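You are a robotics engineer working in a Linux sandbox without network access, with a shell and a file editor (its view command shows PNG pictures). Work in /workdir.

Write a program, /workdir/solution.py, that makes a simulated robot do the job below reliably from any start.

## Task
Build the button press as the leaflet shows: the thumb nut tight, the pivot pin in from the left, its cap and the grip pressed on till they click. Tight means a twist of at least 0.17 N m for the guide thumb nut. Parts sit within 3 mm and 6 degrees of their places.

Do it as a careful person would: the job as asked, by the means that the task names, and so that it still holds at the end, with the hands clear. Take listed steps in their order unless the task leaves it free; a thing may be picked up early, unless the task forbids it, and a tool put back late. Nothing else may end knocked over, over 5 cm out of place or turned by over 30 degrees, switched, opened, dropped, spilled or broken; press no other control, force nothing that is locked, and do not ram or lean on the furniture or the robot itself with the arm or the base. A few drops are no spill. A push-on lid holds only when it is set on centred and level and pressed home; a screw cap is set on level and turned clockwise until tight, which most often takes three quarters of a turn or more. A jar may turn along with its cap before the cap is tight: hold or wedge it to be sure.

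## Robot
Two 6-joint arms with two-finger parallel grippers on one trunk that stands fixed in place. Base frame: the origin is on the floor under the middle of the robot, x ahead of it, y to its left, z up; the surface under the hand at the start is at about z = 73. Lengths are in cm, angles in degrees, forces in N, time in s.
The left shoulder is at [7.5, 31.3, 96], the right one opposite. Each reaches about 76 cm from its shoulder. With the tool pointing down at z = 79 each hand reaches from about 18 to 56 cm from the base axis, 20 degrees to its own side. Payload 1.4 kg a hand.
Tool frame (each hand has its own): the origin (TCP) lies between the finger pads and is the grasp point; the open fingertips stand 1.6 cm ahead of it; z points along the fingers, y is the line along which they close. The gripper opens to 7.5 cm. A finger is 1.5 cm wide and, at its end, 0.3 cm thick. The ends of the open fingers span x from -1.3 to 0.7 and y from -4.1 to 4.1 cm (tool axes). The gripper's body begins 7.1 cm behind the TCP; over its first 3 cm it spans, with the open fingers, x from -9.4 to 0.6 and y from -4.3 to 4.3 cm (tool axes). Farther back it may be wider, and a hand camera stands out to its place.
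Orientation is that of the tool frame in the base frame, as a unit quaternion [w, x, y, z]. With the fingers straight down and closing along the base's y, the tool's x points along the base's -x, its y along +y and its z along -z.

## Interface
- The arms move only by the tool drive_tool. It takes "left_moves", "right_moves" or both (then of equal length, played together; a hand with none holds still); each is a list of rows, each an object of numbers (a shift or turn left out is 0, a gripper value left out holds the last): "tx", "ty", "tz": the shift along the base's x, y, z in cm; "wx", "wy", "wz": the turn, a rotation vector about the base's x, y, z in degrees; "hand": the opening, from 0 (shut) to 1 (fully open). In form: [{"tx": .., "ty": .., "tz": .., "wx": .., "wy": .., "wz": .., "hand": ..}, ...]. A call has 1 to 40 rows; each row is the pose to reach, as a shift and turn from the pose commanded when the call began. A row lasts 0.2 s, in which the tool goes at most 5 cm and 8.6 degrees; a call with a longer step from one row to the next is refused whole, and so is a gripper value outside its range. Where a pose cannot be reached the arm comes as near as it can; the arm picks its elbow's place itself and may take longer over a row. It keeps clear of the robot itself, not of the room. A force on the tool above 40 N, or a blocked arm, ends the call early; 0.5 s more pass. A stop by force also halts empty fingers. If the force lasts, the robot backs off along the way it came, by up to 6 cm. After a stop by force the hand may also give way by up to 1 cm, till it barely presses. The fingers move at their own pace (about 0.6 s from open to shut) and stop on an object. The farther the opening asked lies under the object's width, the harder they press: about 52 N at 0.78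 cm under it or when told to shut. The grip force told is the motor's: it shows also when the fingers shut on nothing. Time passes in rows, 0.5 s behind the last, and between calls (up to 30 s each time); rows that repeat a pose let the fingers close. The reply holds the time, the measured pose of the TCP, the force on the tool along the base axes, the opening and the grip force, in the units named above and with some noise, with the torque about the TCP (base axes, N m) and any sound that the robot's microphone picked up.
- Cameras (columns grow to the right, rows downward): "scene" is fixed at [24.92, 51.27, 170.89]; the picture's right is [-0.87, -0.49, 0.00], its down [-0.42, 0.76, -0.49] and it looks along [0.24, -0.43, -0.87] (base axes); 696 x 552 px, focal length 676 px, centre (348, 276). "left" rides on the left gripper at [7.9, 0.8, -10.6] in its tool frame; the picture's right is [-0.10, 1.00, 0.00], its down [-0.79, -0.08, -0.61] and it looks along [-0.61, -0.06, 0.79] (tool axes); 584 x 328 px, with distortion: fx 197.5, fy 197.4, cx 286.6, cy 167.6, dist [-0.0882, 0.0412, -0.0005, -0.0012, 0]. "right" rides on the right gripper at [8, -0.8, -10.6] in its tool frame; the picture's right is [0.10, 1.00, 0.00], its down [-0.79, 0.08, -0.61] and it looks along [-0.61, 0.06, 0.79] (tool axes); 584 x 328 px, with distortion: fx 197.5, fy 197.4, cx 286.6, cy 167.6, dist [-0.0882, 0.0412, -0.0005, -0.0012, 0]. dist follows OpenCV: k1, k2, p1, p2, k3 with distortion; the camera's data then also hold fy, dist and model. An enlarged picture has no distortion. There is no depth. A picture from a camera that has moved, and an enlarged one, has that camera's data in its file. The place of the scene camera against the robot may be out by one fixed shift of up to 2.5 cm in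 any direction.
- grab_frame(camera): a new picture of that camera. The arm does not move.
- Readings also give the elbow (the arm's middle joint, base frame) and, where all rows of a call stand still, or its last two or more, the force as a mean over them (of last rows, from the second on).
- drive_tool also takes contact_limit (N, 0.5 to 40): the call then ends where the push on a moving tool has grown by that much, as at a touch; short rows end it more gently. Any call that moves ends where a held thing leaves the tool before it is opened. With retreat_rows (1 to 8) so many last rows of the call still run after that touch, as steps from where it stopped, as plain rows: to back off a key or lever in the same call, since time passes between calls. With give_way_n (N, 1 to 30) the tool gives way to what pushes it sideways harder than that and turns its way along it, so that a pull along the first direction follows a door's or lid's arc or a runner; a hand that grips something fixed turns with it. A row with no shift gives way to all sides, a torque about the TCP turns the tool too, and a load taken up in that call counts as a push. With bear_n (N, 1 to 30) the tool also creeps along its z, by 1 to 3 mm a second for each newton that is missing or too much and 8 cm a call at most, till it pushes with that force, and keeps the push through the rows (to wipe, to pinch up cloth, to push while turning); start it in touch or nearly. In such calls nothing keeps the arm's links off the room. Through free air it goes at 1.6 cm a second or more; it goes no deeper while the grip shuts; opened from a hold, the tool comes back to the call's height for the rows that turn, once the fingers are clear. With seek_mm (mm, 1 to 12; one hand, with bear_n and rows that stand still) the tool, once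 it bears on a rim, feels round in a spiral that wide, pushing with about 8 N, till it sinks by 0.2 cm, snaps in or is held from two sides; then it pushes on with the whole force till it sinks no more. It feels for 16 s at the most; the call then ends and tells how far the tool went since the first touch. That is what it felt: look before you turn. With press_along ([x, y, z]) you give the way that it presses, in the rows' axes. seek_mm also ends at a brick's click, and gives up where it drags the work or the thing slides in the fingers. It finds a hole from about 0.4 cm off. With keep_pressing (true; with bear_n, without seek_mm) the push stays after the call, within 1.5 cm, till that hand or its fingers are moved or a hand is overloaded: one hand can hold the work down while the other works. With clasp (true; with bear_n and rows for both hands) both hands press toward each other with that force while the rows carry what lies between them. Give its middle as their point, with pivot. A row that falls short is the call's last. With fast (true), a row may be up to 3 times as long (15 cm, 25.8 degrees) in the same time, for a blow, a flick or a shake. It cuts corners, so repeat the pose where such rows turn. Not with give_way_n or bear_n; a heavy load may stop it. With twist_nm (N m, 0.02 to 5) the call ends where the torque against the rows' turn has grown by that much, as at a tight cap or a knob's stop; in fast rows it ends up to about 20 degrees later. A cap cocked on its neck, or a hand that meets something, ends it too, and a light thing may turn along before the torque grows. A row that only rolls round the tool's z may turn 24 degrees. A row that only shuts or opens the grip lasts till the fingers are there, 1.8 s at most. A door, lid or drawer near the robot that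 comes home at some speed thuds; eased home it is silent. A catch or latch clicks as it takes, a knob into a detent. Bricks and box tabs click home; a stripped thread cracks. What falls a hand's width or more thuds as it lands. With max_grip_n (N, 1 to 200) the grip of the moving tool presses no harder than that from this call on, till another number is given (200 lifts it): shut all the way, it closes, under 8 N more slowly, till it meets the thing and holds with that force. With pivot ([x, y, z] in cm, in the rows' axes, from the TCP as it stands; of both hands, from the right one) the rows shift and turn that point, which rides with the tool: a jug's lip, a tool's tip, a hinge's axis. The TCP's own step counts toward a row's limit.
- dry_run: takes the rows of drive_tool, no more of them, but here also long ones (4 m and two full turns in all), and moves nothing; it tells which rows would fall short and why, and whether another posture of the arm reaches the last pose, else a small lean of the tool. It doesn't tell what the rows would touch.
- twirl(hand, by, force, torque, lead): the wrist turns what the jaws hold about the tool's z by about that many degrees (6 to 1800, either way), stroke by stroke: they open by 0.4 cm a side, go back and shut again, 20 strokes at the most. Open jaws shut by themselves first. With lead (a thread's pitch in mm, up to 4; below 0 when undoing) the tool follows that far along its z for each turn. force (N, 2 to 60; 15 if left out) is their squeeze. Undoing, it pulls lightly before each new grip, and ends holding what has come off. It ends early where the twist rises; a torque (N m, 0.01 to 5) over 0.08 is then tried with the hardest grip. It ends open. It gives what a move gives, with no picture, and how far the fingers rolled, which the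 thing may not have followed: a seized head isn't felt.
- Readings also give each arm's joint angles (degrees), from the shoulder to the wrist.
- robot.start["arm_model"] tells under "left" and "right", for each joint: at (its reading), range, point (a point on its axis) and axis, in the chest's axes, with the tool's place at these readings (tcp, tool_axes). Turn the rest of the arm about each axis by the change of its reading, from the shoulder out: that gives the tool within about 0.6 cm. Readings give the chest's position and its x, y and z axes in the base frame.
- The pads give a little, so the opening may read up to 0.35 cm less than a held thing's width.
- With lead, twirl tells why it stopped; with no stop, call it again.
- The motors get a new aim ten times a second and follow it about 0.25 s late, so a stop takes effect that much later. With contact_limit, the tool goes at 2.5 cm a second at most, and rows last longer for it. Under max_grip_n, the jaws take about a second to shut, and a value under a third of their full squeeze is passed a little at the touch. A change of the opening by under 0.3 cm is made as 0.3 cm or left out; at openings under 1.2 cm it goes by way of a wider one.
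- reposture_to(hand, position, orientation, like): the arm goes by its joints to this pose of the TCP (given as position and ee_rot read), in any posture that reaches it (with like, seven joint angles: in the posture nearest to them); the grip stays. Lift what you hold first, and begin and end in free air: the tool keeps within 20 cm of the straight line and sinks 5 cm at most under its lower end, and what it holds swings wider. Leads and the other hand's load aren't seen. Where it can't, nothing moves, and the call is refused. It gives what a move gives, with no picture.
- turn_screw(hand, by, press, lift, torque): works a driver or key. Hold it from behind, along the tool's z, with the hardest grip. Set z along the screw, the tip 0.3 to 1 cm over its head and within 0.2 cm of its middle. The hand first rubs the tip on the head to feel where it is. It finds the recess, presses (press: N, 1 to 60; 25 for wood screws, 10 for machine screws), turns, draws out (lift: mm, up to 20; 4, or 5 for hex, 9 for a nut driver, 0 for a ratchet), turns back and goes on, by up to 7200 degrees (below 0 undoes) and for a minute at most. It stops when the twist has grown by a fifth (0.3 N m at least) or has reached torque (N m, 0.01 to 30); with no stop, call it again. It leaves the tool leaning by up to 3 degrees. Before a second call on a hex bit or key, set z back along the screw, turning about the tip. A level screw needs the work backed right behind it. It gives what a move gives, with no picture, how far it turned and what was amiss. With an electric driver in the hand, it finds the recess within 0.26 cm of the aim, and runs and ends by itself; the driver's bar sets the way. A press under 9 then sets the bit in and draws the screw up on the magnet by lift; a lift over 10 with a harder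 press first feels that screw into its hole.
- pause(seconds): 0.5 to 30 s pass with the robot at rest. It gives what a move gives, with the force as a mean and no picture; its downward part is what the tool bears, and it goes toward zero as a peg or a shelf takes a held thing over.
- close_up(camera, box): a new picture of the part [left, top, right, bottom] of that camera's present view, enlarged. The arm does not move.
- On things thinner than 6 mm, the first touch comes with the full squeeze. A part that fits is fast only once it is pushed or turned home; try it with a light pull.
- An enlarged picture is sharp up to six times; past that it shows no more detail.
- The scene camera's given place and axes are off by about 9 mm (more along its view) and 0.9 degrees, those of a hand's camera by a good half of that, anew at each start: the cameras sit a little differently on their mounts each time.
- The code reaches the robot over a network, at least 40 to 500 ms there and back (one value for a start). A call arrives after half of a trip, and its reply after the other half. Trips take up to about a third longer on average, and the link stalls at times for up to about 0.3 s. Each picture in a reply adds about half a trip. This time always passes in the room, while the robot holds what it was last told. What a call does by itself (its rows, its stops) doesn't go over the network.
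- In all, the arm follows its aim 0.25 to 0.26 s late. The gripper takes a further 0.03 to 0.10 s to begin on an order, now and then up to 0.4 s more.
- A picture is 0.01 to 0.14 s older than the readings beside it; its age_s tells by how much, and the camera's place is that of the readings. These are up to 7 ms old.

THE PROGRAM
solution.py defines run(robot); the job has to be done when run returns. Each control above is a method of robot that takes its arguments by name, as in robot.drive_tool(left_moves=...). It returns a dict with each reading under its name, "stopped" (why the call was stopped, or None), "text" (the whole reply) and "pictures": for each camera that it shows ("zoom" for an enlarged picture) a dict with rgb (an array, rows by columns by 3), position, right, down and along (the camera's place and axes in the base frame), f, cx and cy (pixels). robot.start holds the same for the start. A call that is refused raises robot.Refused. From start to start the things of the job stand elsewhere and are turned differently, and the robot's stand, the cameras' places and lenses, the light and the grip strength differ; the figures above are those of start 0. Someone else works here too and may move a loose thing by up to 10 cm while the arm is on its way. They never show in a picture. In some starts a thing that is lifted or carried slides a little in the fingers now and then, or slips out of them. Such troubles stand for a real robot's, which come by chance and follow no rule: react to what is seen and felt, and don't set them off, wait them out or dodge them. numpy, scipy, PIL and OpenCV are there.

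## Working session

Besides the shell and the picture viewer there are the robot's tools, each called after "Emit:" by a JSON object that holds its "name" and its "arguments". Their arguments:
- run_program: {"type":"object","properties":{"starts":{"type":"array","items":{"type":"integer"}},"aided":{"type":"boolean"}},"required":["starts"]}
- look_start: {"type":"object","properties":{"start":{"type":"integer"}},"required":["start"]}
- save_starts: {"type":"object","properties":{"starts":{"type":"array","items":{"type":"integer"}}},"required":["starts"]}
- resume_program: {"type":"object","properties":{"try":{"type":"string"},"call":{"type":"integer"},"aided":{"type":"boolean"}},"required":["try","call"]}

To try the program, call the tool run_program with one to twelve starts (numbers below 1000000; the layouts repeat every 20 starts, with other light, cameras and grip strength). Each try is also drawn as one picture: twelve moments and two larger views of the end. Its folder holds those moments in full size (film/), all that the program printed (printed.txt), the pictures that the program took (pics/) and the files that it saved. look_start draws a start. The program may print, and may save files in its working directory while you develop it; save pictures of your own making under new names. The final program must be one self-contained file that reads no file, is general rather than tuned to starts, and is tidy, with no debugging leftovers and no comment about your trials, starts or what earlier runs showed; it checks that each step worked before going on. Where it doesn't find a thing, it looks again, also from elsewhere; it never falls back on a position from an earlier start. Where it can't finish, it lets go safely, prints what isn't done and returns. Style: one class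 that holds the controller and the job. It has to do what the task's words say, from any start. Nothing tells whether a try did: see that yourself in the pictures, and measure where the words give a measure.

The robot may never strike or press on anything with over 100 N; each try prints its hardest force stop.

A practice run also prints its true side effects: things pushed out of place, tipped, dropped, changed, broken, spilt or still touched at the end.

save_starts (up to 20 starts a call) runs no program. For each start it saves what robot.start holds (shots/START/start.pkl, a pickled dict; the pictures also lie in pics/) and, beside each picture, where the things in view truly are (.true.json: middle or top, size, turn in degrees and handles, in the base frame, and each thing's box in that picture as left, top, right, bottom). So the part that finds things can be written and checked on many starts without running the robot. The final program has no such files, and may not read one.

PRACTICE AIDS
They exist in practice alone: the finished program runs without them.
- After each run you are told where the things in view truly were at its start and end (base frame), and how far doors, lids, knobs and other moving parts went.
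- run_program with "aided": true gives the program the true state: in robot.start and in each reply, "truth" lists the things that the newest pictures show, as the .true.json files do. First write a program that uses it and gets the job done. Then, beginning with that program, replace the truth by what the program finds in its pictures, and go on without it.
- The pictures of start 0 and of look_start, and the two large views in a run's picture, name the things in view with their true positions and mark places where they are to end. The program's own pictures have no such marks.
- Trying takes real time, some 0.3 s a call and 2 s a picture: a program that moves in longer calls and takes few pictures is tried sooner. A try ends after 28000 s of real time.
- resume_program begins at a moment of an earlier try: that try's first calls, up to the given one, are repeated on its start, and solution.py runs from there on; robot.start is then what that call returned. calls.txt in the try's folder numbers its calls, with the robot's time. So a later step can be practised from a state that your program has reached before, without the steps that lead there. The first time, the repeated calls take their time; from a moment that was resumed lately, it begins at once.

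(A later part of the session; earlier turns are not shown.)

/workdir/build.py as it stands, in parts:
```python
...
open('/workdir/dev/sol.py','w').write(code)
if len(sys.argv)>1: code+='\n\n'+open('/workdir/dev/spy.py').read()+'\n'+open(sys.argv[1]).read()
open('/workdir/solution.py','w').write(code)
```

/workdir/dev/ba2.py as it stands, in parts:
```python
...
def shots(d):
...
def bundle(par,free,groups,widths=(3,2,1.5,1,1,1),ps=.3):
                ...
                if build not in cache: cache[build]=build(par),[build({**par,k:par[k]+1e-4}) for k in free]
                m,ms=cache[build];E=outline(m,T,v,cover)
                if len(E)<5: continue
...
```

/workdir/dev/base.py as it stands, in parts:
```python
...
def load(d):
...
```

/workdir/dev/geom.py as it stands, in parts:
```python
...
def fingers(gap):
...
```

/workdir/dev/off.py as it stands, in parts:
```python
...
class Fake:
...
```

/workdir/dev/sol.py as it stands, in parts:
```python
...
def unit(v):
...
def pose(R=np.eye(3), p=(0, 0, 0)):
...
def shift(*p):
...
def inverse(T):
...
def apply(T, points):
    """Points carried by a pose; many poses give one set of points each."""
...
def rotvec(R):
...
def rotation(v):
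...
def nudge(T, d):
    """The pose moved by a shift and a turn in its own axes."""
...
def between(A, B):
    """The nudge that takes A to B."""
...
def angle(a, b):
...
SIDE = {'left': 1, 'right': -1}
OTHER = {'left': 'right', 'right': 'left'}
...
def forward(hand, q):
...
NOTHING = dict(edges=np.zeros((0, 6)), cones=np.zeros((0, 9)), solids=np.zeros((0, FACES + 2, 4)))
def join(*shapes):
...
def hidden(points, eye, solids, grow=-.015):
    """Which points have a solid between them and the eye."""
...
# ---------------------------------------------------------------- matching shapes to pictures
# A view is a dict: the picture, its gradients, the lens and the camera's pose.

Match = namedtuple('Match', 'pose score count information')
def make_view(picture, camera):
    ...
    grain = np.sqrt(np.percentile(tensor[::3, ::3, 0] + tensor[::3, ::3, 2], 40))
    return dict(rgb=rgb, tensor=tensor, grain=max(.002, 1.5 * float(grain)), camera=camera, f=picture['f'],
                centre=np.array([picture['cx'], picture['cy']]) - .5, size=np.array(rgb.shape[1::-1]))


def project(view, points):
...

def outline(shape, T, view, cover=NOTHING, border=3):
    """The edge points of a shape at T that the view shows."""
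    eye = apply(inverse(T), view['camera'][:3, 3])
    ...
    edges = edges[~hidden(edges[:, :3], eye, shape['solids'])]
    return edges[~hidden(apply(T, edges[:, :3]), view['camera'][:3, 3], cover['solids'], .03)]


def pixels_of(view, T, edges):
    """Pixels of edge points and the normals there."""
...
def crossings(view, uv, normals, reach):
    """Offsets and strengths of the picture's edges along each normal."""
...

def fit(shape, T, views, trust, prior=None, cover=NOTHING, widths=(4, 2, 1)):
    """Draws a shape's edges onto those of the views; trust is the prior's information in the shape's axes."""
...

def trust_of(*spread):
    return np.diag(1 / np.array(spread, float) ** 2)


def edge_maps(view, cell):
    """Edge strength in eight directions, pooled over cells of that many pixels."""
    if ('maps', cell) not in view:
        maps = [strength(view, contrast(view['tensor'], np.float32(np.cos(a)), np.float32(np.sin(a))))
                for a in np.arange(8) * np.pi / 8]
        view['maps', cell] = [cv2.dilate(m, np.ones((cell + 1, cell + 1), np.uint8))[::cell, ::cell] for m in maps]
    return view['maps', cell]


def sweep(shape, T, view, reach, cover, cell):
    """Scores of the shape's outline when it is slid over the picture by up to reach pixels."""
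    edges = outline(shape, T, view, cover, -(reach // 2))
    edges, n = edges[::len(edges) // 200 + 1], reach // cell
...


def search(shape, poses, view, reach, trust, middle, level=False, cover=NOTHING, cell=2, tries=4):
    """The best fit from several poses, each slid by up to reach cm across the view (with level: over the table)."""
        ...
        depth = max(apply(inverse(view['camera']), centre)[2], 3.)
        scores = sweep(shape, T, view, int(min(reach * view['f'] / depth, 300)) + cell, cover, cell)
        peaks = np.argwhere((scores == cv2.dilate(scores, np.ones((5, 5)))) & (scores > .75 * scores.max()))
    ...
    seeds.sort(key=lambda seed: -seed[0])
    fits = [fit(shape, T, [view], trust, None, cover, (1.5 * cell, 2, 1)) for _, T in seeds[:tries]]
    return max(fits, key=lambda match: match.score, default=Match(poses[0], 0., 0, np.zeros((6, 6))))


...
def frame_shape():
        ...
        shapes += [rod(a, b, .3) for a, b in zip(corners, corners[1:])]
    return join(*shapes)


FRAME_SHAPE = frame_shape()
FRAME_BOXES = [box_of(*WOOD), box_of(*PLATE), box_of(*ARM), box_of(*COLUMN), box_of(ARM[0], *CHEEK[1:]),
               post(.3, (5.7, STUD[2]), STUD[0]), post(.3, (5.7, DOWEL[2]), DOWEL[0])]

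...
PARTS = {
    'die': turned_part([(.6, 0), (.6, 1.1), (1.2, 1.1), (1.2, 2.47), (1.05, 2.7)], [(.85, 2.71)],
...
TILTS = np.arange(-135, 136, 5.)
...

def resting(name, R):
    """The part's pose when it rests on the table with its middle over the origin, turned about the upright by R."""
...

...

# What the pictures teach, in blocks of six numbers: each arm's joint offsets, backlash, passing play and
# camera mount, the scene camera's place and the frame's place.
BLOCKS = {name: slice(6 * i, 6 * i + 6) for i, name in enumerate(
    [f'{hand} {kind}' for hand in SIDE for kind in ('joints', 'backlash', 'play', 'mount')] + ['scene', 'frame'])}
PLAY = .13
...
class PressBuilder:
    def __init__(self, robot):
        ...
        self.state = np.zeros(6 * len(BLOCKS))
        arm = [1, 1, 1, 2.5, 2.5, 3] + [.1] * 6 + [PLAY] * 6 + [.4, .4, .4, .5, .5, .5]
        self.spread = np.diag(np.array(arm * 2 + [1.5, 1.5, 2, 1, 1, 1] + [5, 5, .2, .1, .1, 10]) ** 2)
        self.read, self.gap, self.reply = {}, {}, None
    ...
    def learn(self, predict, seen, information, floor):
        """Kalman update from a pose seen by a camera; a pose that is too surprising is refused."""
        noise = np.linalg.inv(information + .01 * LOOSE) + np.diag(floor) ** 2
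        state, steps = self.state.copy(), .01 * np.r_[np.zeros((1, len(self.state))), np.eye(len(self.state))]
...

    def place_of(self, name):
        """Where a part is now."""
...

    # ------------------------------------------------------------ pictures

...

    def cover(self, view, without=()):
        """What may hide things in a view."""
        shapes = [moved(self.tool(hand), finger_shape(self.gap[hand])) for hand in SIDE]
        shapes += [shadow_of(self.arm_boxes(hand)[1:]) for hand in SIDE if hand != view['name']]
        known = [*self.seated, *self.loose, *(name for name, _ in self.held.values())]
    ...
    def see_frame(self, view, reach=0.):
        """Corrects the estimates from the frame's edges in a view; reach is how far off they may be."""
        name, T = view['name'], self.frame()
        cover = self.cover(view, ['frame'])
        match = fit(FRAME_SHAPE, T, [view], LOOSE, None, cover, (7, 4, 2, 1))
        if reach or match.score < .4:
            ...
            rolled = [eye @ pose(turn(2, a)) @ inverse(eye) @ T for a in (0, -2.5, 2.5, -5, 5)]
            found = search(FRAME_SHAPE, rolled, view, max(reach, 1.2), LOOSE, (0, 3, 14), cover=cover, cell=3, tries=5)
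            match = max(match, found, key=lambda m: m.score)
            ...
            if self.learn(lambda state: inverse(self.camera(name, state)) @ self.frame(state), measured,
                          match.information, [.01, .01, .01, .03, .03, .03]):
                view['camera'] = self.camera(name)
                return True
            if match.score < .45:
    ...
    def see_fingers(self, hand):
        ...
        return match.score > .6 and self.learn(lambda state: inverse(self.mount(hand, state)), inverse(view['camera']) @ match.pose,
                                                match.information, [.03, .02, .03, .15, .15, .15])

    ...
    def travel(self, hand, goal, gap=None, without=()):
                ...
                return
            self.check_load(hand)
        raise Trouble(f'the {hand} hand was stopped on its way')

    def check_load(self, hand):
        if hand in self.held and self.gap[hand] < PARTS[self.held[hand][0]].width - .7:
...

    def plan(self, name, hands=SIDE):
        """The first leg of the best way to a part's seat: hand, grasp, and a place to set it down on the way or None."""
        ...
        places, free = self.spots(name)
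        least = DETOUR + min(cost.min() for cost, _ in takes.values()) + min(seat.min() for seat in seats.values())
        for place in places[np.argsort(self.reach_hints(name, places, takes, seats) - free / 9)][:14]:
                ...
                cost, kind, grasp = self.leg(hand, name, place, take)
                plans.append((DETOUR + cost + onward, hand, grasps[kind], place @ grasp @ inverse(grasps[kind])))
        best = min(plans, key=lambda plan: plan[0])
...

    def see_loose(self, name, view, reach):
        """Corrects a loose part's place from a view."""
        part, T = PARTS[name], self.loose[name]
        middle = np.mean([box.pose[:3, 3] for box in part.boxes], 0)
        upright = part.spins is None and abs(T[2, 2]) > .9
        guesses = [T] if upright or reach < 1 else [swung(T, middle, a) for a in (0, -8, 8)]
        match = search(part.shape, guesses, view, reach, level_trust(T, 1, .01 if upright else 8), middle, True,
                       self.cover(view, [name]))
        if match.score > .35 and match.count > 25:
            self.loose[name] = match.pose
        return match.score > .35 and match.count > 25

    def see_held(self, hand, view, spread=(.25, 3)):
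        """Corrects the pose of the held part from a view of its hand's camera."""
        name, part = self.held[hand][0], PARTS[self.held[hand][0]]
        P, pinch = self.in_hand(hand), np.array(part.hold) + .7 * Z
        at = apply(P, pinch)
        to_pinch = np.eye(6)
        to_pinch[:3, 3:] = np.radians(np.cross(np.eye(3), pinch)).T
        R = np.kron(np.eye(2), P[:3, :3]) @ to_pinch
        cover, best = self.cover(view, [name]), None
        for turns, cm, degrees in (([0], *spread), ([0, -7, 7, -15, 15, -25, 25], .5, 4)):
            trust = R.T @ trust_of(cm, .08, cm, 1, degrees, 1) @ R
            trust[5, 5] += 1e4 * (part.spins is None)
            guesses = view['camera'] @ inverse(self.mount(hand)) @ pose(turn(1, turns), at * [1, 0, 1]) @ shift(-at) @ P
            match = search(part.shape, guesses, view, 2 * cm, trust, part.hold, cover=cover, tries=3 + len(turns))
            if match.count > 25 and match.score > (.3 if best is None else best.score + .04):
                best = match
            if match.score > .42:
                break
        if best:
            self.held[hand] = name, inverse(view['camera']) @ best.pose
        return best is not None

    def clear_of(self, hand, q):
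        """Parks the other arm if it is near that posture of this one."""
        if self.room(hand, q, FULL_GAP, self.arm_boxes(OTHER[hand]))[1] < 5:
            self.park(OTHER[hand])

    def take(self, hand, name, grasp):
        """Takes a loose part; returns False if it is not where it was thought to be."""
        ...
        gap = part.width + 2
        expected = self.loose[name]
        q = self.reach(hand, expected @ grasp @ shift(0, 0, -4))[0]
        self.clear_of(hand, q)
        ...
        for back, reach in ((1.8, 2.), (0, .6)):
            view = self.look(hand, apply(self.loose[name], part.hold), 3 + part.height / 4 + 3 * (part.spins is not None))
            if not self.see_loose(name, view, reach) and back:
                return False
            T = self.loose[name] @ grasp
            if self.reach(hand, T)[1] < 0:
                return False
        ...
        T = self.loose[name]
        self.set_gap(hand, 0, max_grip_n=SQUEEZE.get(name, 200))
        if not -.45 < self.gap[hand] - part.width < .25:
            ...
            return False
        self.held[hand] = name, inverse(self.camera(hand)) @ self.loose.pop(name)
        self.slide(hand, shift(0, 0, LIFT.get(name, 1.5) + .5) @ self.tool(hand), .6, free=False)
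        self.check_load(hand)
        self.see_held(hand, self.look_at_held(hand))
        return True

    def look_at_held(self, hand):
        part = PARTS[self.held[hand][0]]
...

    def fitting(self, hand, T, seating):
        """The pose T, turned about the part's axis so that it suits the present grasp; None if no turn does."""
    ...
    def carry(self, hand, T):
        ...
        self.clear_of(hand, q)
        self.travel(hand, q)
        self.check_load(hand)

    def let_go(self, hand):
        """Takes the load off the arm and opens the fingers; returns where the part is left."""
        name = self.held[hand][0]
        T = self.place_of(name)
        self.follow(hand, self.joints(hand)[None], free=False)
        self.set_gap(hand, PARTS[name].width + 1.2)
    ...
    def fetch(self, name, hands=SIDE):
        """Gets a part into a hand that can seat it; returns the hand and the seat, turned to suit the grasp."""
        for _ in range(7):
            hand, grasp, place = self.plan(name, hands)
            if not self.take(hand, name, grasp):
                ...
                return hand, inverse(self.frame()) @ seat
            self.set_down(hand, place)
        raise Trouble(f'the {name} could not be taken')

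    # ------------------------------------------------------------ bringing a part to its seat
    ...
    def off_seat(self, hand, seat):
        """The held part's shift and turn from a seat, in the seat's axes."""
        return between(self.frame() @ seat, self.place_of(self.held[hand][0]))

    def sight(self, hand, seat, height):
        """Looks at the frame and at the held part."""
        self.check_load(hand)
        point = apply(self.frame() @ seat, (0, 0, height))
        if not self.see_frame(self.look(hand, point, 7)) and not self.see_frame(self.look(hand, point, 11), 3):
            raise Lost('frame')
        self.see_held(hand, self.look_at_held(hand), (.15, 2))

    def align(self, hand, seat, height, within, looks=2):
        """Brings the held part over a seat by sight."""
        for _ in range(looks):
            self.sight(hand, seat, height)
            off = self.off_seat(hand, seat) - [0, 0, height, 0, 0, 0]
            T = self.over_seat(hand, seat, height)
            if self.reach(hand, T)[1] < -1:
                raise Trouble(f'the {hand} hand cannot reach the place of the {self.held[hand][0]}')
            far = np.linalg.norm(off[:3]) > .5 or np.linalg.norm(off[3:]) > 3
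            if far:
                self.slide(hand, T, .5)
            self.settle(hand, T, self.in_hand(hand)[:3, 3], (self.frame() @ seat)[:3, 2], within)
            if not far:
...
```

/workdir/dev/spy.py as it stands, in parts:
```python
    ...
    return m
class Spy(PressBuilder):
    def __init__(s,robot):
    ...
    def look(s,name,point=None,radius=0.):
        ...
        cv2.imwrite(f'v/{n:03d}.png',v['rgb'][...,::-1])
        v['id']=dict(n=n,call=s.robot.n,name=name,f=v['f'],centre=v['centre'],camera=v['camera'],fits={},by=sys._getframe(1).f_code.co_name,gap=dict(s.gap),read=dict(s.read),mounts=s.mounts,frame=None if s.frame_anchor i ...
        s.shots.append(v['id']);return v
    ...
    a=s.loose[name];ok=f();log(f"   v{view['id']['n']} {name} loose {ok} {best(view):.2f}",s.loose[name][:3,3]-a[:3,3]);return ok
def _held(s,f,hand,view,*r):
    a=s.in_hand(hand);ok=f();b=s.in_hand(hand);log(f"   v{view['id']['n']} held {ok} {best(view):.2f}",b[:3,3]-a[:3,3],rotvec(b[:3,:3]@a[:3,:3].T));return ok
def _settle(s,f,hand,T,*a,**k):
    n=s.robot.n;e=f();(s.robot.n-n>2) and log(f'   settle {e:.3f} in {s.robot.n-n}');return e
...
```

```bash
cd /workdir; python - <<'EOF'
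import re
def sub(t,a,b,n=1):
    assert t.count(a)>=1,a
    return t.replace(a,b)
t=open('src/b_vision.py').read()
t=sub(t,"the lens and the camera's pose.","the lens, the camera's pose and the cover that may hide things.")
t=sub(t,"camera=camera, f=picture['f'],\n                centre=","camera=camera, cover=NOTHING,\n                f=picture['f'], centre=")
t=sub(t,"def outline(shape, T, view, cover=NOTHING, border=3)","def outline(shape, T, view, border=3)")
t=sub(t,"cover['solids'], .03)","view['cover']['solids'], .03)")
a=t.index("def fit(");b=t.index("def trust_of")
t=t[:a]+'''def fit(shape, T, view, trust, widths=(4, 2, 1)):
    """Draws a shape's edges onto those of the view; trust is the information of the pose T, in its own axes."""
    prior = T
    for width in widths:
        edges = outline(shape, T, view)
        if not len(edges):
            return Match(T, 0., 0, np.zeros((6, 6)))
        points, (uv, normals) = edges[:, :3], pixels_of(view, T, edges)
        offsets, strengths = crossings(view, uv, normals, int(2.5 * width + 2))
        for _ in range(4):
            M = inverse(view['camera']) @ T
            seen = apply(M, points)
            errors = offsets - ((project(view, apply(T, points)) - uv) * normals).sum(1)[:, None]
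            likeness = strengths * np.exp(-.5 * (errors / width) ** 2)
            best = np.arange(len(points)), likeness.argmax(1)
            J = (np.c_[normals, -(normals * seen[:, :2]).sum(1) / seen[:, 2]] * view['f'] / seen[:, 2:]) @ M[:3, :3]
            J = np.c_[J, np.radians(np.cross(points, J))]
            weight = .3 * likeness[best] / width ** 2
            information = J.T @ (J * weight[:, None])
            T = nudge(T, np.linalg.solve(information + trust, J.T @ (weight * errors[best]) - trust @ between(prior, T)))
    return Match(T, float(likeness[best].mean()), len(points), information)


'''+t[b:]
t=sub(t,"def sweep(shape, T, view, reach, cover, cell)","def sweep(shape, T, view, reach, cell)")
t=sub(t,"outline(shape, T, view, cover, -(reach // 2))","outline(shape, T, view, -(reach // 2))")
t=sub(t,"level=False, cover=NOTHING, cell=2","level=False, cell=2")
t=sub(t,"+ cell, cover, cell)","+ cell, cell)")
t=sub(t,"fit(shape, T, [view], trust, None, cover, (1.5 * cell, 2, 1))","fit(shape, T, view, trust, (1.5 * cell, 2, 1))")
t=sub(t,'''    if ('maps', cell) not in view:''','''    if cell not in view['maps']:''').replace("view['maps', cell]","view['maps'][cell]").replace("cover=NOTHING,\n                f=","cover=NOTHING, maps={},\n                f=")
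open('src/b_vision.py','w').write(t)

t=open('src/d_core.py').read()
t=sub(t,"passing play and\n# camera mount, the scene camera's place and the frame's place.","passing play,\n# camera mount and the place of its load, then the scene camera's place and the frame's place.")
t=sub(t,"'play', 'mount')]","'play', 'mount', 'load')]")
t=sub(t,"[.4, .4, .4, .5, .5, .5]\n","[.4, .4, .4, .5, .5, .5] + [0] * 6\n")
t=sub(t,"+ np.diag(floor) ** 2","+ floor")
t=sub(t,"match.information, [.01, .01, .01, .03, .03, .03])","match.information, np.diag([.01, .01, .01, .03, .03, .03]) ** 2)")
t=sub(t,"match.information, [.03, .02, .03, .15, .15, .15])","match.information, np.diag([.03, .02, .03, .15, .15, .15]) ** 2)")
a=t.index("    def place_of(");b=t.index("    # ------------------------------------------------------------ pictures")
t=t[:a]+'''    def load(self, hand, state=None):
        """The pose of the part in a hand."""
        state = self.state if state is None else state
        return nudge(self.camera(hand, state) @ self.held[hand][1], state[..., BLOCKS[hand + ' load']])

    def in_hand(self, hand):
        """The held part's pose in tool axes."""
        return inverse(self.tool(hand)) @ self.load(hand)

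    def slip(self, hand, cm, degrees):
        """Covariance of a slip of the held part between the fingers."""
        pinch, lever = np.array(PARTS[self.held[hand][0]].hold) + .7 * Z, np.eye(6)
        lever[:3, 3:] = np.radians(np.cross(pinch, np.eye(3))).T
        J = lever @ np.kron(np.eye(2), self.in_hand(hand)[:3, :3].T) * [cm, .25 * cm, cm, .35 * degrees, degrees, .35 * degrees]
        return J @ J.T

    def unsettle_load(self, hand, cm, degrees):
        block = BLOCKS[hand + ' load']
        self.spread[block, block] += self.slip(hand, cm, degrees)

    def note_load(self, hand, name, T):
        """Starts the estimate of a part that the fingers have closed on at T."""
        block, P = BLOCKS[hand + ' load'], inverse(self.tool(hand)) @ T
        self.held[hand] = name, inverse(self.mount(hand)) @ shift(-apply(P, PARTS[name].hold) * Y) @ P
        self.state[block] = self.spread[block] = self.spread[:, block] = 0
        self.unsettle_load(hand, .2, 1.5)

    def place_of(self, name):
        """Where a part is now."""
        for hand, (held, _) in self.held.items():
            if held == name:
                return self.load(hand)
        return self.frame() @ self.seated[name] if name in self.seated else self.loose[name]

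'''+t[b:]
t=sub(t,'''    def cover(self, view, without=()):
        """What may hide things in a view."""''','''    def cover(self, camera, without=()):
        """What may hide things from a camera."""''')
t=sub(t,"if hand != view['name']]","if hand != camera]")
t=sub(t,'''        return join(*shapes)

    def see_frame''','''        return join(*shapes)

    def covered(self, view, *without):
        return dict(view, camera=self.camera(view['name']), cover=self.cover(view['name'], without))

    def see_frame''')
t=sub(t,'''        name, T = view['name'], self.frame()
        cover = self.cover(view, ['frame'])
        match = fit(FRAME_SHAPE, T, [view], LOOSE, None, cover, (7, 4, 2, 1))''','''        name, T, view = view['name'], self.frame(), self.covered(view, 'frame')
        match = fit(FRAME_SHAPE, T, view, LOOSE, (7, 4, 2, 1))''')
t=sub(t,"(0, 3, 14), cover=cover, cell=3","(0, 3, 14), cell=3")
t=sub(t,"                view['camera'] = self.camera(name)\n","")
t+='''
    def watch(self, hand, point, marks):
        """Puts the free hand where its camera sees a point and some marks near it across this hand's line of sight."""
        helper = OTHER[hand]
        solids, line = self.cover(helper, [name for name, _ in self.held.values()])['solids'], point - self.camera(hand)[:3, 3]

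        def worth(q):
            eye = (forward(helper, q) @ self.mount(helper))[:3, 3]
            seen = 1 - hidden(marks, eye, solids).mean()
            return 3 * seen + np.sin(np.radians(angle(point - eye, line))) - np.linalg.norm(point - eye) / 30

        here = apply(inverse(self.camera(helper)), point)
        if np.abs(here[:2] / here[2] + [0, .3]).max() < .4 and here[2] > 0 and worth(self.joints(helper)) > 2.9:
            return True
        choices = self.viewpoints(helper, point, (16, 27), 700)
        choices = choices[self.room(helper, choices, self.gap[helper], self.arm_boxes(hand), True)[1] > 6][:60]
        for q in sorted(choices, key=lambda q: np.abs(q - self.joints(helper)).max() / 300 - worth(q))[:1]:
            self.travel(helper, q, None if helper in self.held else 6.)
        return len(choices) > 0
'''
open('src/d_core.py','w').write(t)

t=open('src/e_parts.py').read()
a=t.index("    def see_loose(");b=t.index("    def clear_of(")
t=t[:a]+'''    def see_loose(self, name, view, reach):
        """Corrects a loose part's place from a view."""
        part, T, middle = PARTS[name], self.loose[name], middle_of(name)
        upright = part.spins is None and abs(T[2, 2]) > .9
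        guesses = [T] if upright or reach < 1 else [swung(T, middle, a) for a in (0, -8, 8)]
        guesses = [shift(0, 0, rise) @ guess for guess in guesses for rise in ((0,) if reach < 1 else (0, -.5, .5))]
        match = search(part.shape, guesses, self.covered(view, name), reach, level_trust(T, 1, .01 if upright else 8),
                       middle, True, tries=3 + len(guesses))
        if match.score > .33 and match.count > 25:
            self.loose[name] = match.pose
        return match.score > .33 and match.count > 25

    def see_held(self, hand, camera=None):
        """Corrects the estimates from a view of the part in a hand, by default that of its own camera."""
        name, camera = self.held[hand][0], camera or hand
        part, T = PARTS[name], self.load(hand)
        ends = apply(T, [(0, 0, 0), np.array(part.hold) + Z])
        view = self.covered(self.look(camera, ends.mean(0), 1.8 + np.linalg.norm(ends[1] - ends[0]) / 2), name)
        pinch, closing, best = apply(T, np.array(part.hold) + .7 * Z), self.tool(hand)[:3, 1], None
        for turns, cm, degrees in (([0], .2, 2.5), ([0, -7, 7, -15, 15, -25, 25], .5, 4)):
            trust = np.linalg.inv(self.slip(hand, cm, degrees) + np.diag([.1, .1, .1, .3, .3, .3]) ** 2)
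            guesses = pose(rotation(np.outer(turns, closing)), pinch) @ shift(-pinch) @ T
            match = search(part.shape, guesses, view, 2.5 * cm, trust, part.hold, tries=3 + len(turns))
            if match.count > 25 and match.score > (.3 if best is None else best.score + .04):
                best = match
            if match.score > .42 or camera != hand:
                break
        if best is None:
            return False
        measured = inverse(view['camera']) @ best.pose
        sight = inverse(measured)[:3, 3]
        floor = np.diag([.02, .02, .02, .3, .3, .3]) ** 2
        floor[:3, :3] += np.outer(sight, sight) * .013 ** 2
        floor[3:, 3:] += np.eye(3) - np.outer(unit(sight), unit(sight))
        for _ in range(2):
            if self.learn(lambda state: inverse(self.camera(camera, state)) @ self.load(hand, state), measured, best.information, floor):
                return True
            if best.score < .4:
                break
            self.unsettle_load(hand, .5, 10)
        return False

'''+t[b:]
t=sub(t,"view = self.look(hand, apply(self.loose[name], part.hold), 3 + part.height / 4 + 3 * (part.spins is not None))",
 "view = self.look(hand, apply(self.loose[name], middle_of(name)), 1.5 + back / 2 + size_of(name) / 2)")
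t=sub(t,"        T = self.loose[name]\n        self.set_gap","        T = self.loose[name]\n        self.set_gap")
t=sub(t,"self.held[hand] = name, inverse(self.camera(hand)) @ self.loose.pop(name)","self.note_load(hand, name, self.loose.pop(name))")
t=t.replace("        T = self.loose[name]\n        self.set_gap","        self.set_gap").replace("        expected = self.loose[name]\n","").replace("expected @ grasp","self.loose[name] @ grasp")
a=t.index("    def look_at_held(");b=t.index("    def fitting(")
t=t[:a]+t[b:]
t=t.replace("self.see_held(hand, self.look_at_held(hand))","self.see_held(hand)")
t=sub(t,"        self.travel(hand, q)\n        self.check_load(hand)\n","        self.travel(hand, q)\n        self.check_load(hand)\n        self.unsettle_load(hand, .06, .7)\n")
t=sub(t,"        T = self.place_of(name)\n        self.follow","        T = self.load(hand)\n        self.follow").replace("self.place_of(self.held[hand][0]))","self.load(hand))")
a=t.index("    def sight(");b=t.index("    def align(")
t=t[:a]+'''    def sight(self, hand, seat, height):
        """Looks at the frame and at the held part, with both hands' cameras where the other one has them in view."""
        self.check_load(hand)
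        point, helper = apply(self.frame() @ seat, (0, 0, height)), OTHER[hand]
        seen = self.see_frame(self.look(hand, point, 12 if self.held[hand][0] == 'lever' else 7))
        self.see_held(hand)
        ray = apply(inverse(self.camera(helper)), point)
        if np.abs(ray[:2]).max() < .8 * ray[2] < 30 and self.see_frame(self.look(helper, point, 8)):
            self.see_held(hand, helper)
        elif not seen and not self.see_frame(self.look(hand, point, 12), 3):
            raise Lost('frame')

    def approach(self, hand, seat, height):
        """Carries the held part over its seat and has the other hand watch."""
        part = PARTS[self.held[hand][0]]
        self.carry(hand, self.frame() @ seat @ shift(0, 0, height + 1))
        marks = apply(self.frame() @ seat, [(0, 0, height + rise) for rise in (.2, .6, 1.1, .8 + part.hold[2] / 2)])
        self.watch(hand, marks[1], marks)

'''+t[b:]
t=sub(t,"        self.check_load(hand)\n        return self.off_seat(hand, seat)\n","        self.check_load(hand)\n        self.unsettle_load(hand, .04, .7)\n        return self.off_seat(hand, seat)\n")
t=sub(t,"def plan(self, name, hands=SIDE):","def plan(self, name, hands=SIDE, detour=DETOUR):").replace("least = DETOUR +","least = detour +").replace("((DETOUR + cost","((detour + cost")
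t=sub(t,"for _ in range(7):\n            hand, grasp, place = self.plan(name, hands)","detour = DETOUR\n        for _ in range(7):\n            hand, grasp, place = self.plan(name, hands, detour)")
t=sub(t,"            self.set_down(hand, place)\n","            self.set_down(hand, place)\n            detour *= 2\n")
open('src/e_parts.py','w').write(t)
t=open('src/c_things.py').read()
t=sub(t,"def resting(",'''def size_of(name):
    return np.ptp(corners_of(PARTS[name].boxes), axis=0).max()


def resting(''')
open('src/c_things.py','w').write(t)

t=open('dev/spy.py').read()
a=t.index("def fit(");b=t.index("class Spy")
t=t[:a]+'''def fit(shape,T,v,trust,widths=(4,2,1)):
    m=_fit(shape,T,v,trust,widths)
    if 'id' in v:
        d=v['id']['fits'];k=len(shape['edges'])
        if k not in d or m.score>d[k][0]:
            e=outline(shape,m.pose,v);d[k]=(m.score,np.float32(project(v,apply(m.pose,e[:,:3]))),inverse(v['camera'])@m.pose)
    return m
'''+t[b:]
a=t.index("def _held");b=t.index("def _settle")
t=t[:a]+'''def _held(s,f,hand,camera=None):
    a=s.load(hand);ok=f();b=s.load(hand);v=s.shots[-1];R=s.frame()[:3,:3].T
    log(f"   v{v['n']} {v['name']} held {ok} {best(dict(id=v)):.2f}",R@(b[:3,3]-a[:3,3]),R@rotvec(b[:3,:3]@a[:3,:3].T));return ok
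'''+t[b:]
t=t.replace("held=dict(s.held),","held={h:(n,inverse(s.camera(h))@s.load(h)) for h,(n,_) in s.held.items()},")
open('dev/spy.py','w').write(t)
t=open('dev/ba2.py').read()
t=t.replace("outline(m,T,v,cover)","outline(m,T,dict(v,cover=cover))");open('dev/ba2.py','w').write(t)
EOF
cat > dev/t3.py <<'EOF'
def put(s,name):
    part=PARTS[name];h,seat=s.fetch(name);s.approach(h,seat,part.depth)
    if name=='spring':
        s.align(h,seat,.35,.07,3);s.stroke(h,seat,[[3,0,0,-.1,0,0,0,0,0,-.7],[2,0,0,-.1,0,0,0,0,0,-.7]])
    elif name=='ram':
        s.align(h,seat,9.6,.1,3);s.stroke(h,seat,[[6,0,0,7.2,0,0,0,0,0,0]]);s.align(h,seat,7.1,.07,2)
        s.stroke(h,seat,[[5,0,0,5.5,0,0,0,0,0,-1.5]]);s.lower(h,seat,.3,newtons=2)
    else:
        s.enter(h,seat,part.depth);s.lower(h,seat,RELEASE.get(name,0),twist=4*(name=='guide'))
    s.sight(h,seat,part.depth);s.say('at',s.off_seat(h,seat));s.seat=seat;s.checkpoint(name+'_in');s.let_go(h);s.seated[name]=part.seat
    s.slide(h,s.tool(h)@shift(0,0,-2.5),.6);s.look(h,apply(s.frame(),part.seat[:3,3]),5);s.say('done',name,rel(s,name));s.checkpoint(name)
def run(robot):
    s=Spy(robot)
    try:
        begin(s)
        for name in ('die','guide','nut','bush','spring','ram','lever'):
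            try: put(s,name)
            except Trouble as e:
                s.say('TROUBLE',e)
                for h in list(s.held): s.set_down(h)
    finally: s.dump()
EOF
python build.py dev/t3.py; python -m pyflakes dev/sol.py 2>&1 | head
```

```text
python3.13: No module named pyflakes
```

Emit:
{"name": "run_program", "arguments": {"starts": [3,12], "aided": true}}

```text
start 3: the program ran to its end; ended at 406 s after 289 calls; force stops 0; side effects: none; picture: runs/022_start3/film.png
truly, at the start (base frame, cm): press frame middle [49.3, -12.7, 85.1], turned -87.0 degrees; lower die middle [45.3, 7.1, 76.4], turned -87.0 degrees; guide bush middle [34.0, 21.4, 74.8], turned -100.0 degrees; return spring middle [29.9, -4.2, 74.2], turned 41.0 degrees; press ram middle [52.9, 21.7, 78.0], turned 144.0 degrees; press lever middle [34.8, -25.6, 74.0], turned -2.0 degrees; pivot pin middle [45.1, 12.6, 77.0], turned -87.0 degrees; edge guide middle [39.9, -54.3, 74.1], turned -12.0 degrees; pivot cap middle [49.3, -30.1, 73.8], turned 38.0 degrees; lever grip middle [56.9, -38.7, 74.4], turned 19.0 degrees; guide thumb nut middle [32.7, -42.9, 73.9], turned -13.0 degrees; pink coat button middle [56.2, 48.2, 74.2], turned 146.0 degrees; die block middle [45.1, 12.6, 74.6], turned -87.0 degrees; blue coat button middle [56.3, 52.5, 74.2], turned -82.0 degrees; black coat button middle [60.5, 48.1, 74.2], turned 12.0 degrees; teal coat button middle [60.3, 52.4, 74.2], turned -28.0 degrees
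truly, at the end (base frame, cm): press frame middle [49.3, -12.7, 85.1], turned -87.0 degrees; lower die middle [45.3, 7.1, 76.4], turned -87.0 degrees; guide bush middle [44.9, -11.1, 89.5], turned -102.0 degrees; return spring middle [44.9, -11.1, 92.5], turned -3.0 degrees; press ram middle [44.9, -11.1, 89.7], turned 104.0 degrees; press lever middle [40.6, -39.4, 74.0], turned -14.0 degrees; pivot pin middle [45.1, 12.6, 77.0], turned -87.0 degrees; edge guide middle [45.2, -17.5, 79.8], turned -87.0 degrees; pivot cap middle [49.3, -30.1, 73.8], turned 38.0 degrees; lever grip middle [56.9, -38.7, 74.4], turned 19.0 degrees; guide thumb nut middle [37.1, -45.9, 73.9], turned -169.0 degrees

start 12: the program ran to its end; ended at 525 s after 330 calls; force stops 0; side effects: none; picture: runs/022_start12/film.png
truly, at the start (base frame, cm): press frame middle [54.0, -9.7, 85.1], turned -91.0 degrees; lower die middle [47.6, 16.0, 76.4], turned -117.0 degrees; guide bush middle [38.1, 2.4, 74.8], turned 161.0 degrees; return spring middle [53.1, 6.9, 74.2], turned -116.0 degrees; press ram middle [59.6, 26.8, 78.0], turned 88.0 degrees; press lever middle [41.1, -35.8, 74.0], turned -2.0 degrees; pivot pin middle [50.1, 20.9, 77.0], turned -117.0 degrees; edge guide middle [59.1, -28.4, 74.1], turned 142.0 degrees; pivot cap middle [42.8, -23.5, 73.8], turned -103.0 degrees; lever grip middle [51.7, -53.9, 74.4], turned -112.0 degrees; guide thumb nut middle [58.4, -36.2, 73.9], turned -70.0 degrees; die block middle [50.1, 20.9, 74.6], turned -117.0 degrees; pink coat button middle [61.2, 53.2, 74.2], turned 146.0 degrees; blue coat button middle [61.3, 57.5, 74.2], turned -82.0 degrees
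truly, at the end (base frame, cm): press frame middle [54.0, -9.7, 85.1], turned -91.0 degrees; lower die middle [49.7, -7.8, 78.9], turned -169.0 degrees; guide bush middle [49.7, -7.8, 89.5], turned 134.0 degrees; return spring middle [53.1, 6.9, 74.2], turned -116.0 degrees; press ram middle [49.7, -7.8, 87.3], turned 48.0 degrees; press lever middle [47.6, -29.6, 74.0], turned -62.0 degrees; pivot pin middle [49.9, 21.0, 77.0], turned -117.0 degrees; edge guide middle [49.6, -14.2, 79.8], turned -91.0 degrees; pivot cap middle [42.8, -23.5, 73.8], turned -103.0 degrees; lever grip middle [51.7, -53.9, 74.4], turned -112.0 degrees; guide thumb nut middle [49.6, -14.5, 80.8], turned -44.0 degrees
```

```bash
cd /workdir; for d in runs/022*3; do echo == $d; grep -vE 'frame ok|loose True|settle' $d/log.txt | cut -c1-150; done
```

```text
== runs/022_start3
   v8 right frame FAILED 0.34 [0. 0. 0. 0. 0. 0.]
[#29 t=66 real=45 cpu=8] CHECKPOINT cal call 29
[#29 t=66 real=45 cpu=9] TROUBLE no way to bring the die to its place
[#29 t=66 real=45 cpu=9] plan guide right 15 None
   v16 right held True 0.71 [-0.02 -0.02  0.  ] [-0.14  0.03  0.02]
[#42 t=86 real=57 cpu=10] take right guide True gap 4.37 [-34.  61.  66.  67.  -6.  21.]
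   v18 right held True 0.86 [0.03 0.   0.01] [-0.01 -0.13  0.05]
   v20 right held True 0.81 [ 0.03  0.01 -0.02] [-0.01  0.02 -0.03]
   #58 enter [-0.15 -0.03  2.76] -> [ 0.28 -0.23  0.71 -0.64 -0.33 -0.06] [-0.8 -0.6 -0.1]
   #59 lower [ 0.28 -0.23  0.71] -> [ 0.27 -0.24  0.01 -0.25 -0.3  -0.11] [ 0.3  0.4 -3. ]
   v22 right held False 0.00 [0. 0. 0.] [ 0. -0.  0.]
[#61 t=111 real=84 cpu=11] at [-0.01 -0.12  0.03 -0.48  0.22 -0.02]
[#61 t=111 real=84 cpu=11] CHECKPOINT guide_in call 61
[#65 t=114 real=86 cpu=11] done guide (array([ 6.33, -0.1 ,  6.8 ]), 0, -87.0)
[#65 t=114 real=86 cpu=11] CHECKPOINT guide call 65
[#65 t=114 real=86 cpu=11] plan nut right 0 None
   ! #77 drive_tool stopped in row 4 (right hand): the held thing left the tool; the commanded pose is now the measured one ['stopped in row 4 (right 
[#77 t=131 real=95 cpu=11] TROUBLE the nut slipped out of the right hand
[#77 t=131 real=96 cpu=11] plan bush left 55 None
   v28 left held True 0.59 [-0.05  0.07 -0.07] [-0.66  0.21 -0.07]
[#88 t=149 real=107 cpu=12] take left bush True gap 2.66 [  5.  15. 159. -24. -47. -51.]
   v30 left held True 0.65 [-0.01  0.04 -0.13] [ 0.66 -0.38 -0.01]
   v32 left held True 0.62 [0.01 0.01 0.01] [ 0.31 -0.3  -0.01]
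   #102 enter [0.   0.09 3.4 ] -> [-0.34  0.2   1.14  1.92  0.73 -0.32] [-1.5  1.4 -1.4]
   #103 lower [-0.34  0.2   1.14] -> [-0.32  0.1   0.87  1.07  0.28 -0.42] [ 0.9 -1.3 -5.1]
   v34 left held True 0.66 [-0.01  0.   -0.01] [ 0.2  -0.05 -0.01]
[#105 t=172 real=132 cpu=13] at [-0.12  0.18  0.83  1.05  0.06 -0.4 ]
[#105 t=172 real=132 cpu=13] CHECKPOINT bush_in call 105
[#109 t=175 real=135 cpu=13] done bush (array([ 0.03,  0.03, 16.5 ]), 0, -96.0)
[#109 t=175 real=135 cpu=13] CHECKPOINT bush call 109
[#109 t=175 real=135 cpu=13] plan spring right 25 None
   v38 right held True 0.47 [-0.08  0.13 -0.06] [-0.09  0.34  0.  ]
[#122 t=200 real=149 cpu=13] take right spring True gap 2.12 [ 49.  23. 132.   1.  -0.   1.]
   v40 right held True 0.51 [ 0.01  0.   -0.01] [-0.35 -0.11 -0.  ]
   v42 right held True 0.50 [ 0.    0.   -0.01] [-0.12 -0.13 -0.01]
   #135 put [-0.03 -0.01  0.35] -> [-0.13  0.06  0.18 -0.2  -0.22 -0.26] [ 0.9  0.5 -2.7]
   v44 right held True 0.51 [-0.    0.01 -0.02] [-0.22 -0.12 -0.01]
[#137 t=217 real=166 cpu=14] at [-0.09  0.07  0.11 -0.48 -0.1  -0.23]
[#137 t=217 real=166 cpu=14] CHECKPOINT spring_in call 137
[#141 t=221 real=169 cpu=14] done spring (array([ 0.11, -0.37, 19.5 ]), 0, 3.0)
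[#141 t=221 real=169 cpu=14] CHECKPOINT spring call 141
[#141 t=221 real=169 cpu=14] plan ram left 55 None
   v48 left held True 0.60 [0.12 0.25 0.1 ] [ 0.42 -0.57 -0.02]
[#155 t=242 real=181 cpu=15] take left ram True gap 2.5 [-10.  21. 131. -23.  -0.  -1.]
   v50 left held True 0.77 [-0.04  0.03  0.01] [ 0.09  0.24 -0.  ]
   v52 left held True 0.75 [-0.02 -0.    0.  ] [-0.06  0.12 -0.01]
   v54 left held True 0.76 [0.   0.01 0.  ] [ 0.01  0.   -0.  ]
   #178 put [-0.35 -0.06  9.5 ] -> [-0.46 -0.03  7.2   0.26  0.91  0.31] [ 1.6 -2.1 -2.2]
   v56 left held True 0.73 [-0.04 -0.02 -0.  ] [-0.12  0.23  0.  ]
   v58 left held True 0.71 [-0. -0.  0.] [-0.03  0.03 -0.01]
   #193 put [-0.17 -0.04  6.66] -> [-0.4  -0.02  5.17  0.44  1.06 -0.22] [ 1.  -1.3 -2.4]
   #194 lower [-0.4  -0.02  5.17] -> [-0.46 -0.08  0.93  0.13  0.06 -0.12] [ 2.1 -2.5 -4.9]
   #195 lower [-0.46 -0.08  0.93] -> [-0.54  0.03  0.32  0.69  0.34 -0.  ] [ 0.6 -1.2 -2.9]
   v60 left held True 0.56 [0.2  0.16 0.03] [ 0.85 -1.03 -0.03]
[#197 t=284 real=237 cpu=17] at [-0.26  0.07  0.21  0.49 -0.74 -0.04]
[#197 t=284 real=237 cpu=17] CHECKPOINT ram_in call 197
[#201 t=287 real=241 cpu=17] done ram (array([-0.08, -0.06, 16.7 ]), 0, 104.0)
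[#201 t=287 real=241 cpu=17] CHECKPOINT ram call 201
[#201 t=287 real=241 cpu=17] plan lever right 25 None
   v64 right held True 0.70 [0.05 0.17 0.03] [-0.08  0.16 -0.13]
[#211 t=306 real=253 cpu=17] take right lever True gap 1.58 [  6.  22. 133.  23.  25.  81.]
   v66 right held True 0.72 [ 0.01 -0.   -0.  ] [ 0.   -0.21 -0.03]
   v68 right held True 0.71 [ 0.07  0.01 -0.02] [-0.05 -0.   -0.09]
   #227 enter [ 0.19 -0.15  2.81] -> [ 0.17 -1.19  0.05 -4.31 -0.28  0.14] [-0.3 -0.7  0.8]
   v70 right held True 0.75 [0.01 0.03 0.08] [ 0.68  0.06 -0.09]
   v72 right held True 0.72 [-0.01 -0.02 -0.01] [ 0.07 -0.12 -0.03]
   #238 enter [-0.02  0.03  2.91] -> [ 0.17 -1.27  0.49 -3.82 -1.25  0.32] [ 1.   0.2 -1.8]
   v74 right held True 0.73 [-0.    0.02  0.01] [0.17 0.   0.02]
   v76 right held True 0.73 [0.01 0.01 0.01] [ 0.05 -0.08 -0.01]
   #248 enter [-0.01  0.07  2.84] -> [ 0.14 -0.98  0.09 -3.94 -0.59 -0.36] [-0.6 -0.2  1. ]
   v78 right held True 0.74 [0.   0.03 0.06] [ 0.58  0.05 -0.01]
   v80 right held True 0.74 [ 0.01 -0.02 -0.01] [-0.   -0.07 -0.05]
   #261 enter [ 0.05 -0.03  2.95] -> [ 0.2  -0.94  0.94 -3.01 -1.01  0.33] [ 1.3  0.4 -2.9]
   v82 right held True 0.72 [ 0.01  0.   -0.01] [ 0.1  -0.01 -0.02]
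   v84 right held True 0.74 [-0.01 -0.01  0.  ] [ 0.08 -0.05  0.01]
   #269 enter [-0.09  0.07  2.98] -> [ 0.07 -1.03  0.05 -3.75 -0.41 -0.04] [-0.7 -0.6  1.1]
   v86 right held True 0.72 [-0.    0.03  0.09] [ 0.71  0.1  -0.02]
   v88 right held True 0.74 [-0.01 -0.   -0.  ] [ 0.06 -0.02 -0.01]
   #281 enter [-0.07 -0.04  2.74] -> [-0.01 -0.83  0.81 -3.17 -1.2   0.34] [ 2.2  0.6 -5.2]
[#282 t=391 real=385 cpu=20] TROUBLE the lever does not go in
   v89 right held True 0.77 [0.07 0.04 0.  ] [-0.07  0.33  0.03]
```

```bash
cd /workdir; grep -E 'frame|nut|TROUB' runs/022_start3/log.txt | sed -n '11,24p' | cut -c1-130; grep -E 'TROUB|done|enter|False|lower' runs/022_start12/log.txt | cut -c1-150; cd dev; python show.py 022_start3 4 0.7 23 24 25 26 43 44 45 53
```

```text
[#29 t=66 real=45 cpu=9] TROUBLE no way to bring the die to its place
   v17 right frame ok 0.64 [-0.17  0.16 -0.   -0.    0.01  0.2 ]
   v19 right frame ok 0.67 [-0.01  0.01 -0.   -0.01 -0.    0.02]
   v21 right frame ok 0.71 [ 0.01  0.    0.01 -0.03 -0.04  0.01]
[#65 t=114 real=86 cpu=11] plan nut right 0 None
   v24 nut loose True 0.71 [ 0.43 -0.15  0.33]
   v25 nut loose True 0.67 [-0.09 -0.14 -0.14]
[#77 t=131 real=95 cpu=11] TROUBLE the nut slipped out of the right hand
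   v29 left frame ok 0.63 [-0.25 -0.07  0.01 -0.02  0.04  0.26]
   v31 left frame ok 0.62 [-0.02 -0.   -0.01 -0.01  0.    0.  ]
   v33 left frame ok 0.63 [-0.05 -0.01 -0.   -0.    0.01  0.06]
   v39 right frame ok 0.68 [-0.01  0.   -0.04 -0.    0.02 -0.  ]
   v41 right frame ok 0.69 [ 0. -0. -0.  0.  0. -0.]
   v43 right frame ok 0.72 [-0.  0. -0. -0.  0.  0.]
   v21 right held False 0.00 [-0.  0.  0.] [ 0.01 -0.    0.01]
   v23 right held False 0.00 [ 0.   -0.01  0.  ] [ 0.01 -0.    0.  ]
   #66 enter [ 0.02 -0.    1.49] -> [ 0.29 -0.02  0.01 -0.72 -0.87 -0.46] [-0.9 -0.6 -1.6]
   v25 right held False 0.00 [ 0.01 -0.01 -0.02] [-0.03 -0.    0.  ]
[#72 t=148 real=103 cpu=10] done die (array([-0.07, -0.08,  5.9 ]), 0, -169.0)
   #109 enter [0.04 0.06 2.64] -> [ 0.16  0.07  2.    0.48  0.48 -0.13] [-0.2  0.6 -4.5]
   #116 enter [-0.03 -0.02  2.68] -> [ 0.26 -0.07  1.99 -0.41 -0.98 -0.26] [ 0.6  0.9 -4. ]
   #127 enter [ 0.01 -0.01  2.58] -> [ 0.26 -0.45  1.94 -0.56 -0.9   0.01] [ 0.7  0.7 -3.4]
   #135 enter [-0.02 -0.08  2.46] -> [ 0.38 -0.07  0.05  0.12 -2.48 -0.06] [-1.8 -1.1  2.4]
[#141 t=257 real=202 cpu=14] done guide (array([ 6.33, -0.07,  6.8 ]), 0, -91.0)
   #166 enter [0.02 0.12 2.11] -> [-0.15 -0.24  0.65 -0.87  1.02 -0.13] [-0.3  0.7 -2.9]
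[#172 t=300 real=243 cpu=15] done nut (array([ 6.63, -0.07,  7.8 ]), 0, -44.0)
   #194 enter [0.03 0.03 3.33] -> [-0.22 -0.22  2.15 -0.5   0.79  0.27] [ 0.3 -0.1 -3.4]
   #195 lower [-0.22 -0.22  2.15] -> [-0.25 -0.19  1.   -0.28  0.68  0.16] [ 2.   0.8 -5.9]
[#201 t=346 real=286 cpu=17] done bush (array([ 0.03, -0.08, 16.5 ]), 0, 127.0)
[#201 t=346 real=287 cpu=17] TROUBLE no way to bring the spring to its place
   #255 lower [-0.34  0.09  5.66] -> [-0.19  0.2   1.05  0.86 -0.43  0.32] [ 0.1 -0.7 -2.5]
   #256 lower [-0.19  0.2   1.05] -> [-0.36  0.27 -0.46  0.76  0.89  0.49] [-2.1  1.3  1.2]
[#262 t=423 real=358 cpu=19] done ram (array([-0.07, -0.08, 14.3 ]), 0, 48.0)
   #291 enter [-0.02 -0.2   2.81] -> [ 0.14 -1.21 -0.02 -3.78 -1.83  0.41] [ 0.4  0.2 -1.1]
   #301 enter [0.04 0.02 2.85] -> [ 0.07 -0.93 -0.1  -3.55 -0.64  0.75] [-0.9 -0.7  0.3]
   #315 enter [-0.07 -0.09  2.91] -> [ 0.21 -1.14  0.12 -3.69 -1.42  0.56] [ 0.6  0.  -1.7]
[#323 t=507 real=475 cpu=23] TROUBLE frame
```

View /tmp/a.png

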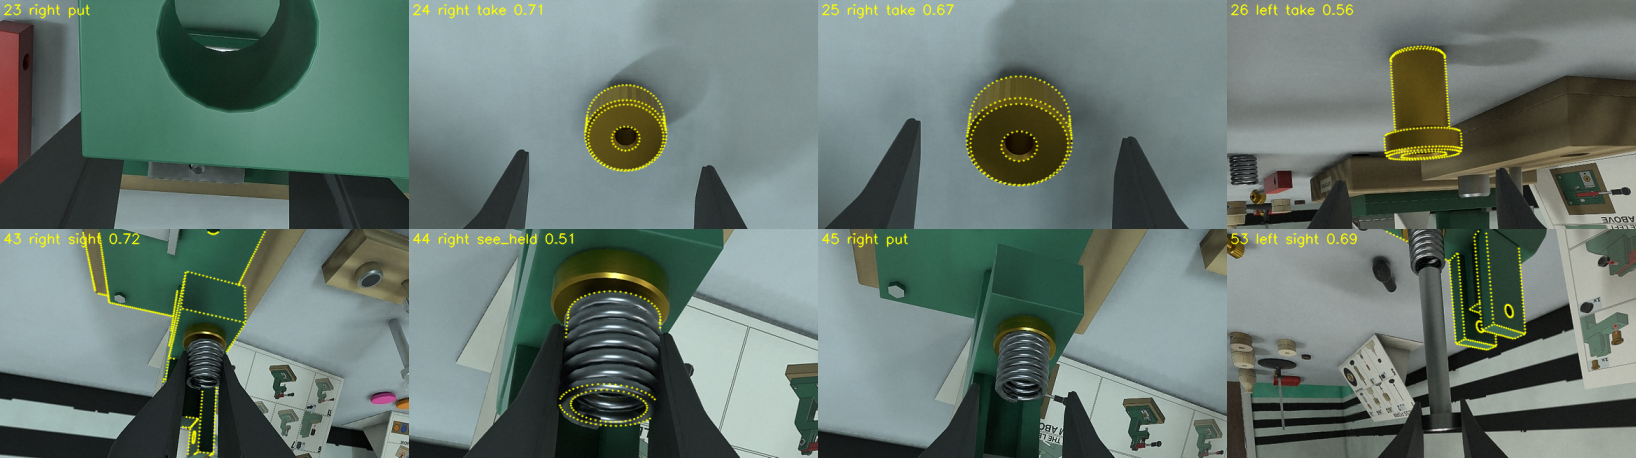

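```bash
cd /workdir/dev; cat >> off.py <<'EOF'
def load(run,tag):
    d=sorted(glob.glob('/workdir/runs/'+run+'*'))[-1];f=Fake(0);f.start['pictures']=pickle.load(open(f'{d}/cp/{tag}.pkl','rb'))['lens'];s=Spy(f);s.restore(f'{d}/cp/{tag}.pkl');return s
EOF
python - <<'EOF'
from off import *
print(truth(3)['return spring'],truth(3)['guide thumb nut'])
for tag in ('guide_in','bush_in','spring_in','ram_in'):
    s=load('022_start3',tag);h=list(s.held)[0];o=OTHER[h];p=apply(s.frame()@s.seat,(0,0,PARTS[s.held[h][0]].depth+.6))
    c=s.viewpoints(o,p,(16,27),700);print(tag,h,s.joints(o).round(),len(c),(s.room(o,c,6,s.arm_boxes(h),True)[1]>6).sum() if len(c) else 0,apply(inverse(s.camera(o)),p))
s=load('022_start3','cal')
for h in SIDE:
    print(h,'take',[(t,round(c,1)) for t,c in zip(TILTS.tolist(),s.options(h,'die',s.loose['die'])[0].tolist()) if c<9])
    print(h,'seat',[(t,round(c,1)) for t,c in zip(TILTS.tolist(),s.seating_costs(h,'die').tolist()) if c<9])
print(s.loose['die'][:3,3],s.loose['block'][:3,3],s.frame()[:3,3])
EOF
```

```text
{'name': 'return spring', 'centre': [29.9, -4.2, 74.2], 'size': [2.2, 2.2, 2.4], 'yaw': 41.0, 'tilt': 0, 'foot_top_z': [73.0, 75.4], 'box': [321, 361, 334, 375]} {'name': 'guide thumb nut', 'centre': [32.7, -42.9, 73.9], 'size': [2.5, 2.5, 1.9], 'yaw': -13.0, 'tilt': 0, 'foot_top_z': [73.0, 74.9], 'box': [529, 460, 546, 476]}
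guide_in right [ 50. -55. 135.  45.   0.   0.] 0 0 [-63.74 -16.61 -16.67]
bush_in left [-49. -55. 135.  45.   0.   0.] 31 0 [42.49 -8.39  5.56]
spring_in right [ 50. -55. 135.  45.  -0.   0.] 12 0 [-57.95  -7.11 -11.66]
ram_in left [-50. -56. 135.  46.  -1.  -1.] 18 0 [42.18 -5.66  4.89]
left take [(-25.0, 2.3), (-20.0, 1.2), (25.0, 0.8), (30.0, 0.2), (35.0, 0.1), (40.0, 0.1), (45.0, 0.2), (50.0, 0.2), (55.0, 0.4), (60.0, 0.9)]
left seat []
right take []
right seat [(-40.0, 0.5), (-35.0, 0.4), (-30.0, 1.2), (70.0, 3.9)]
[44.38  6.7  75.43] [44.22 12.2  73.39] [ 43.89 -11.57  73.35]
```

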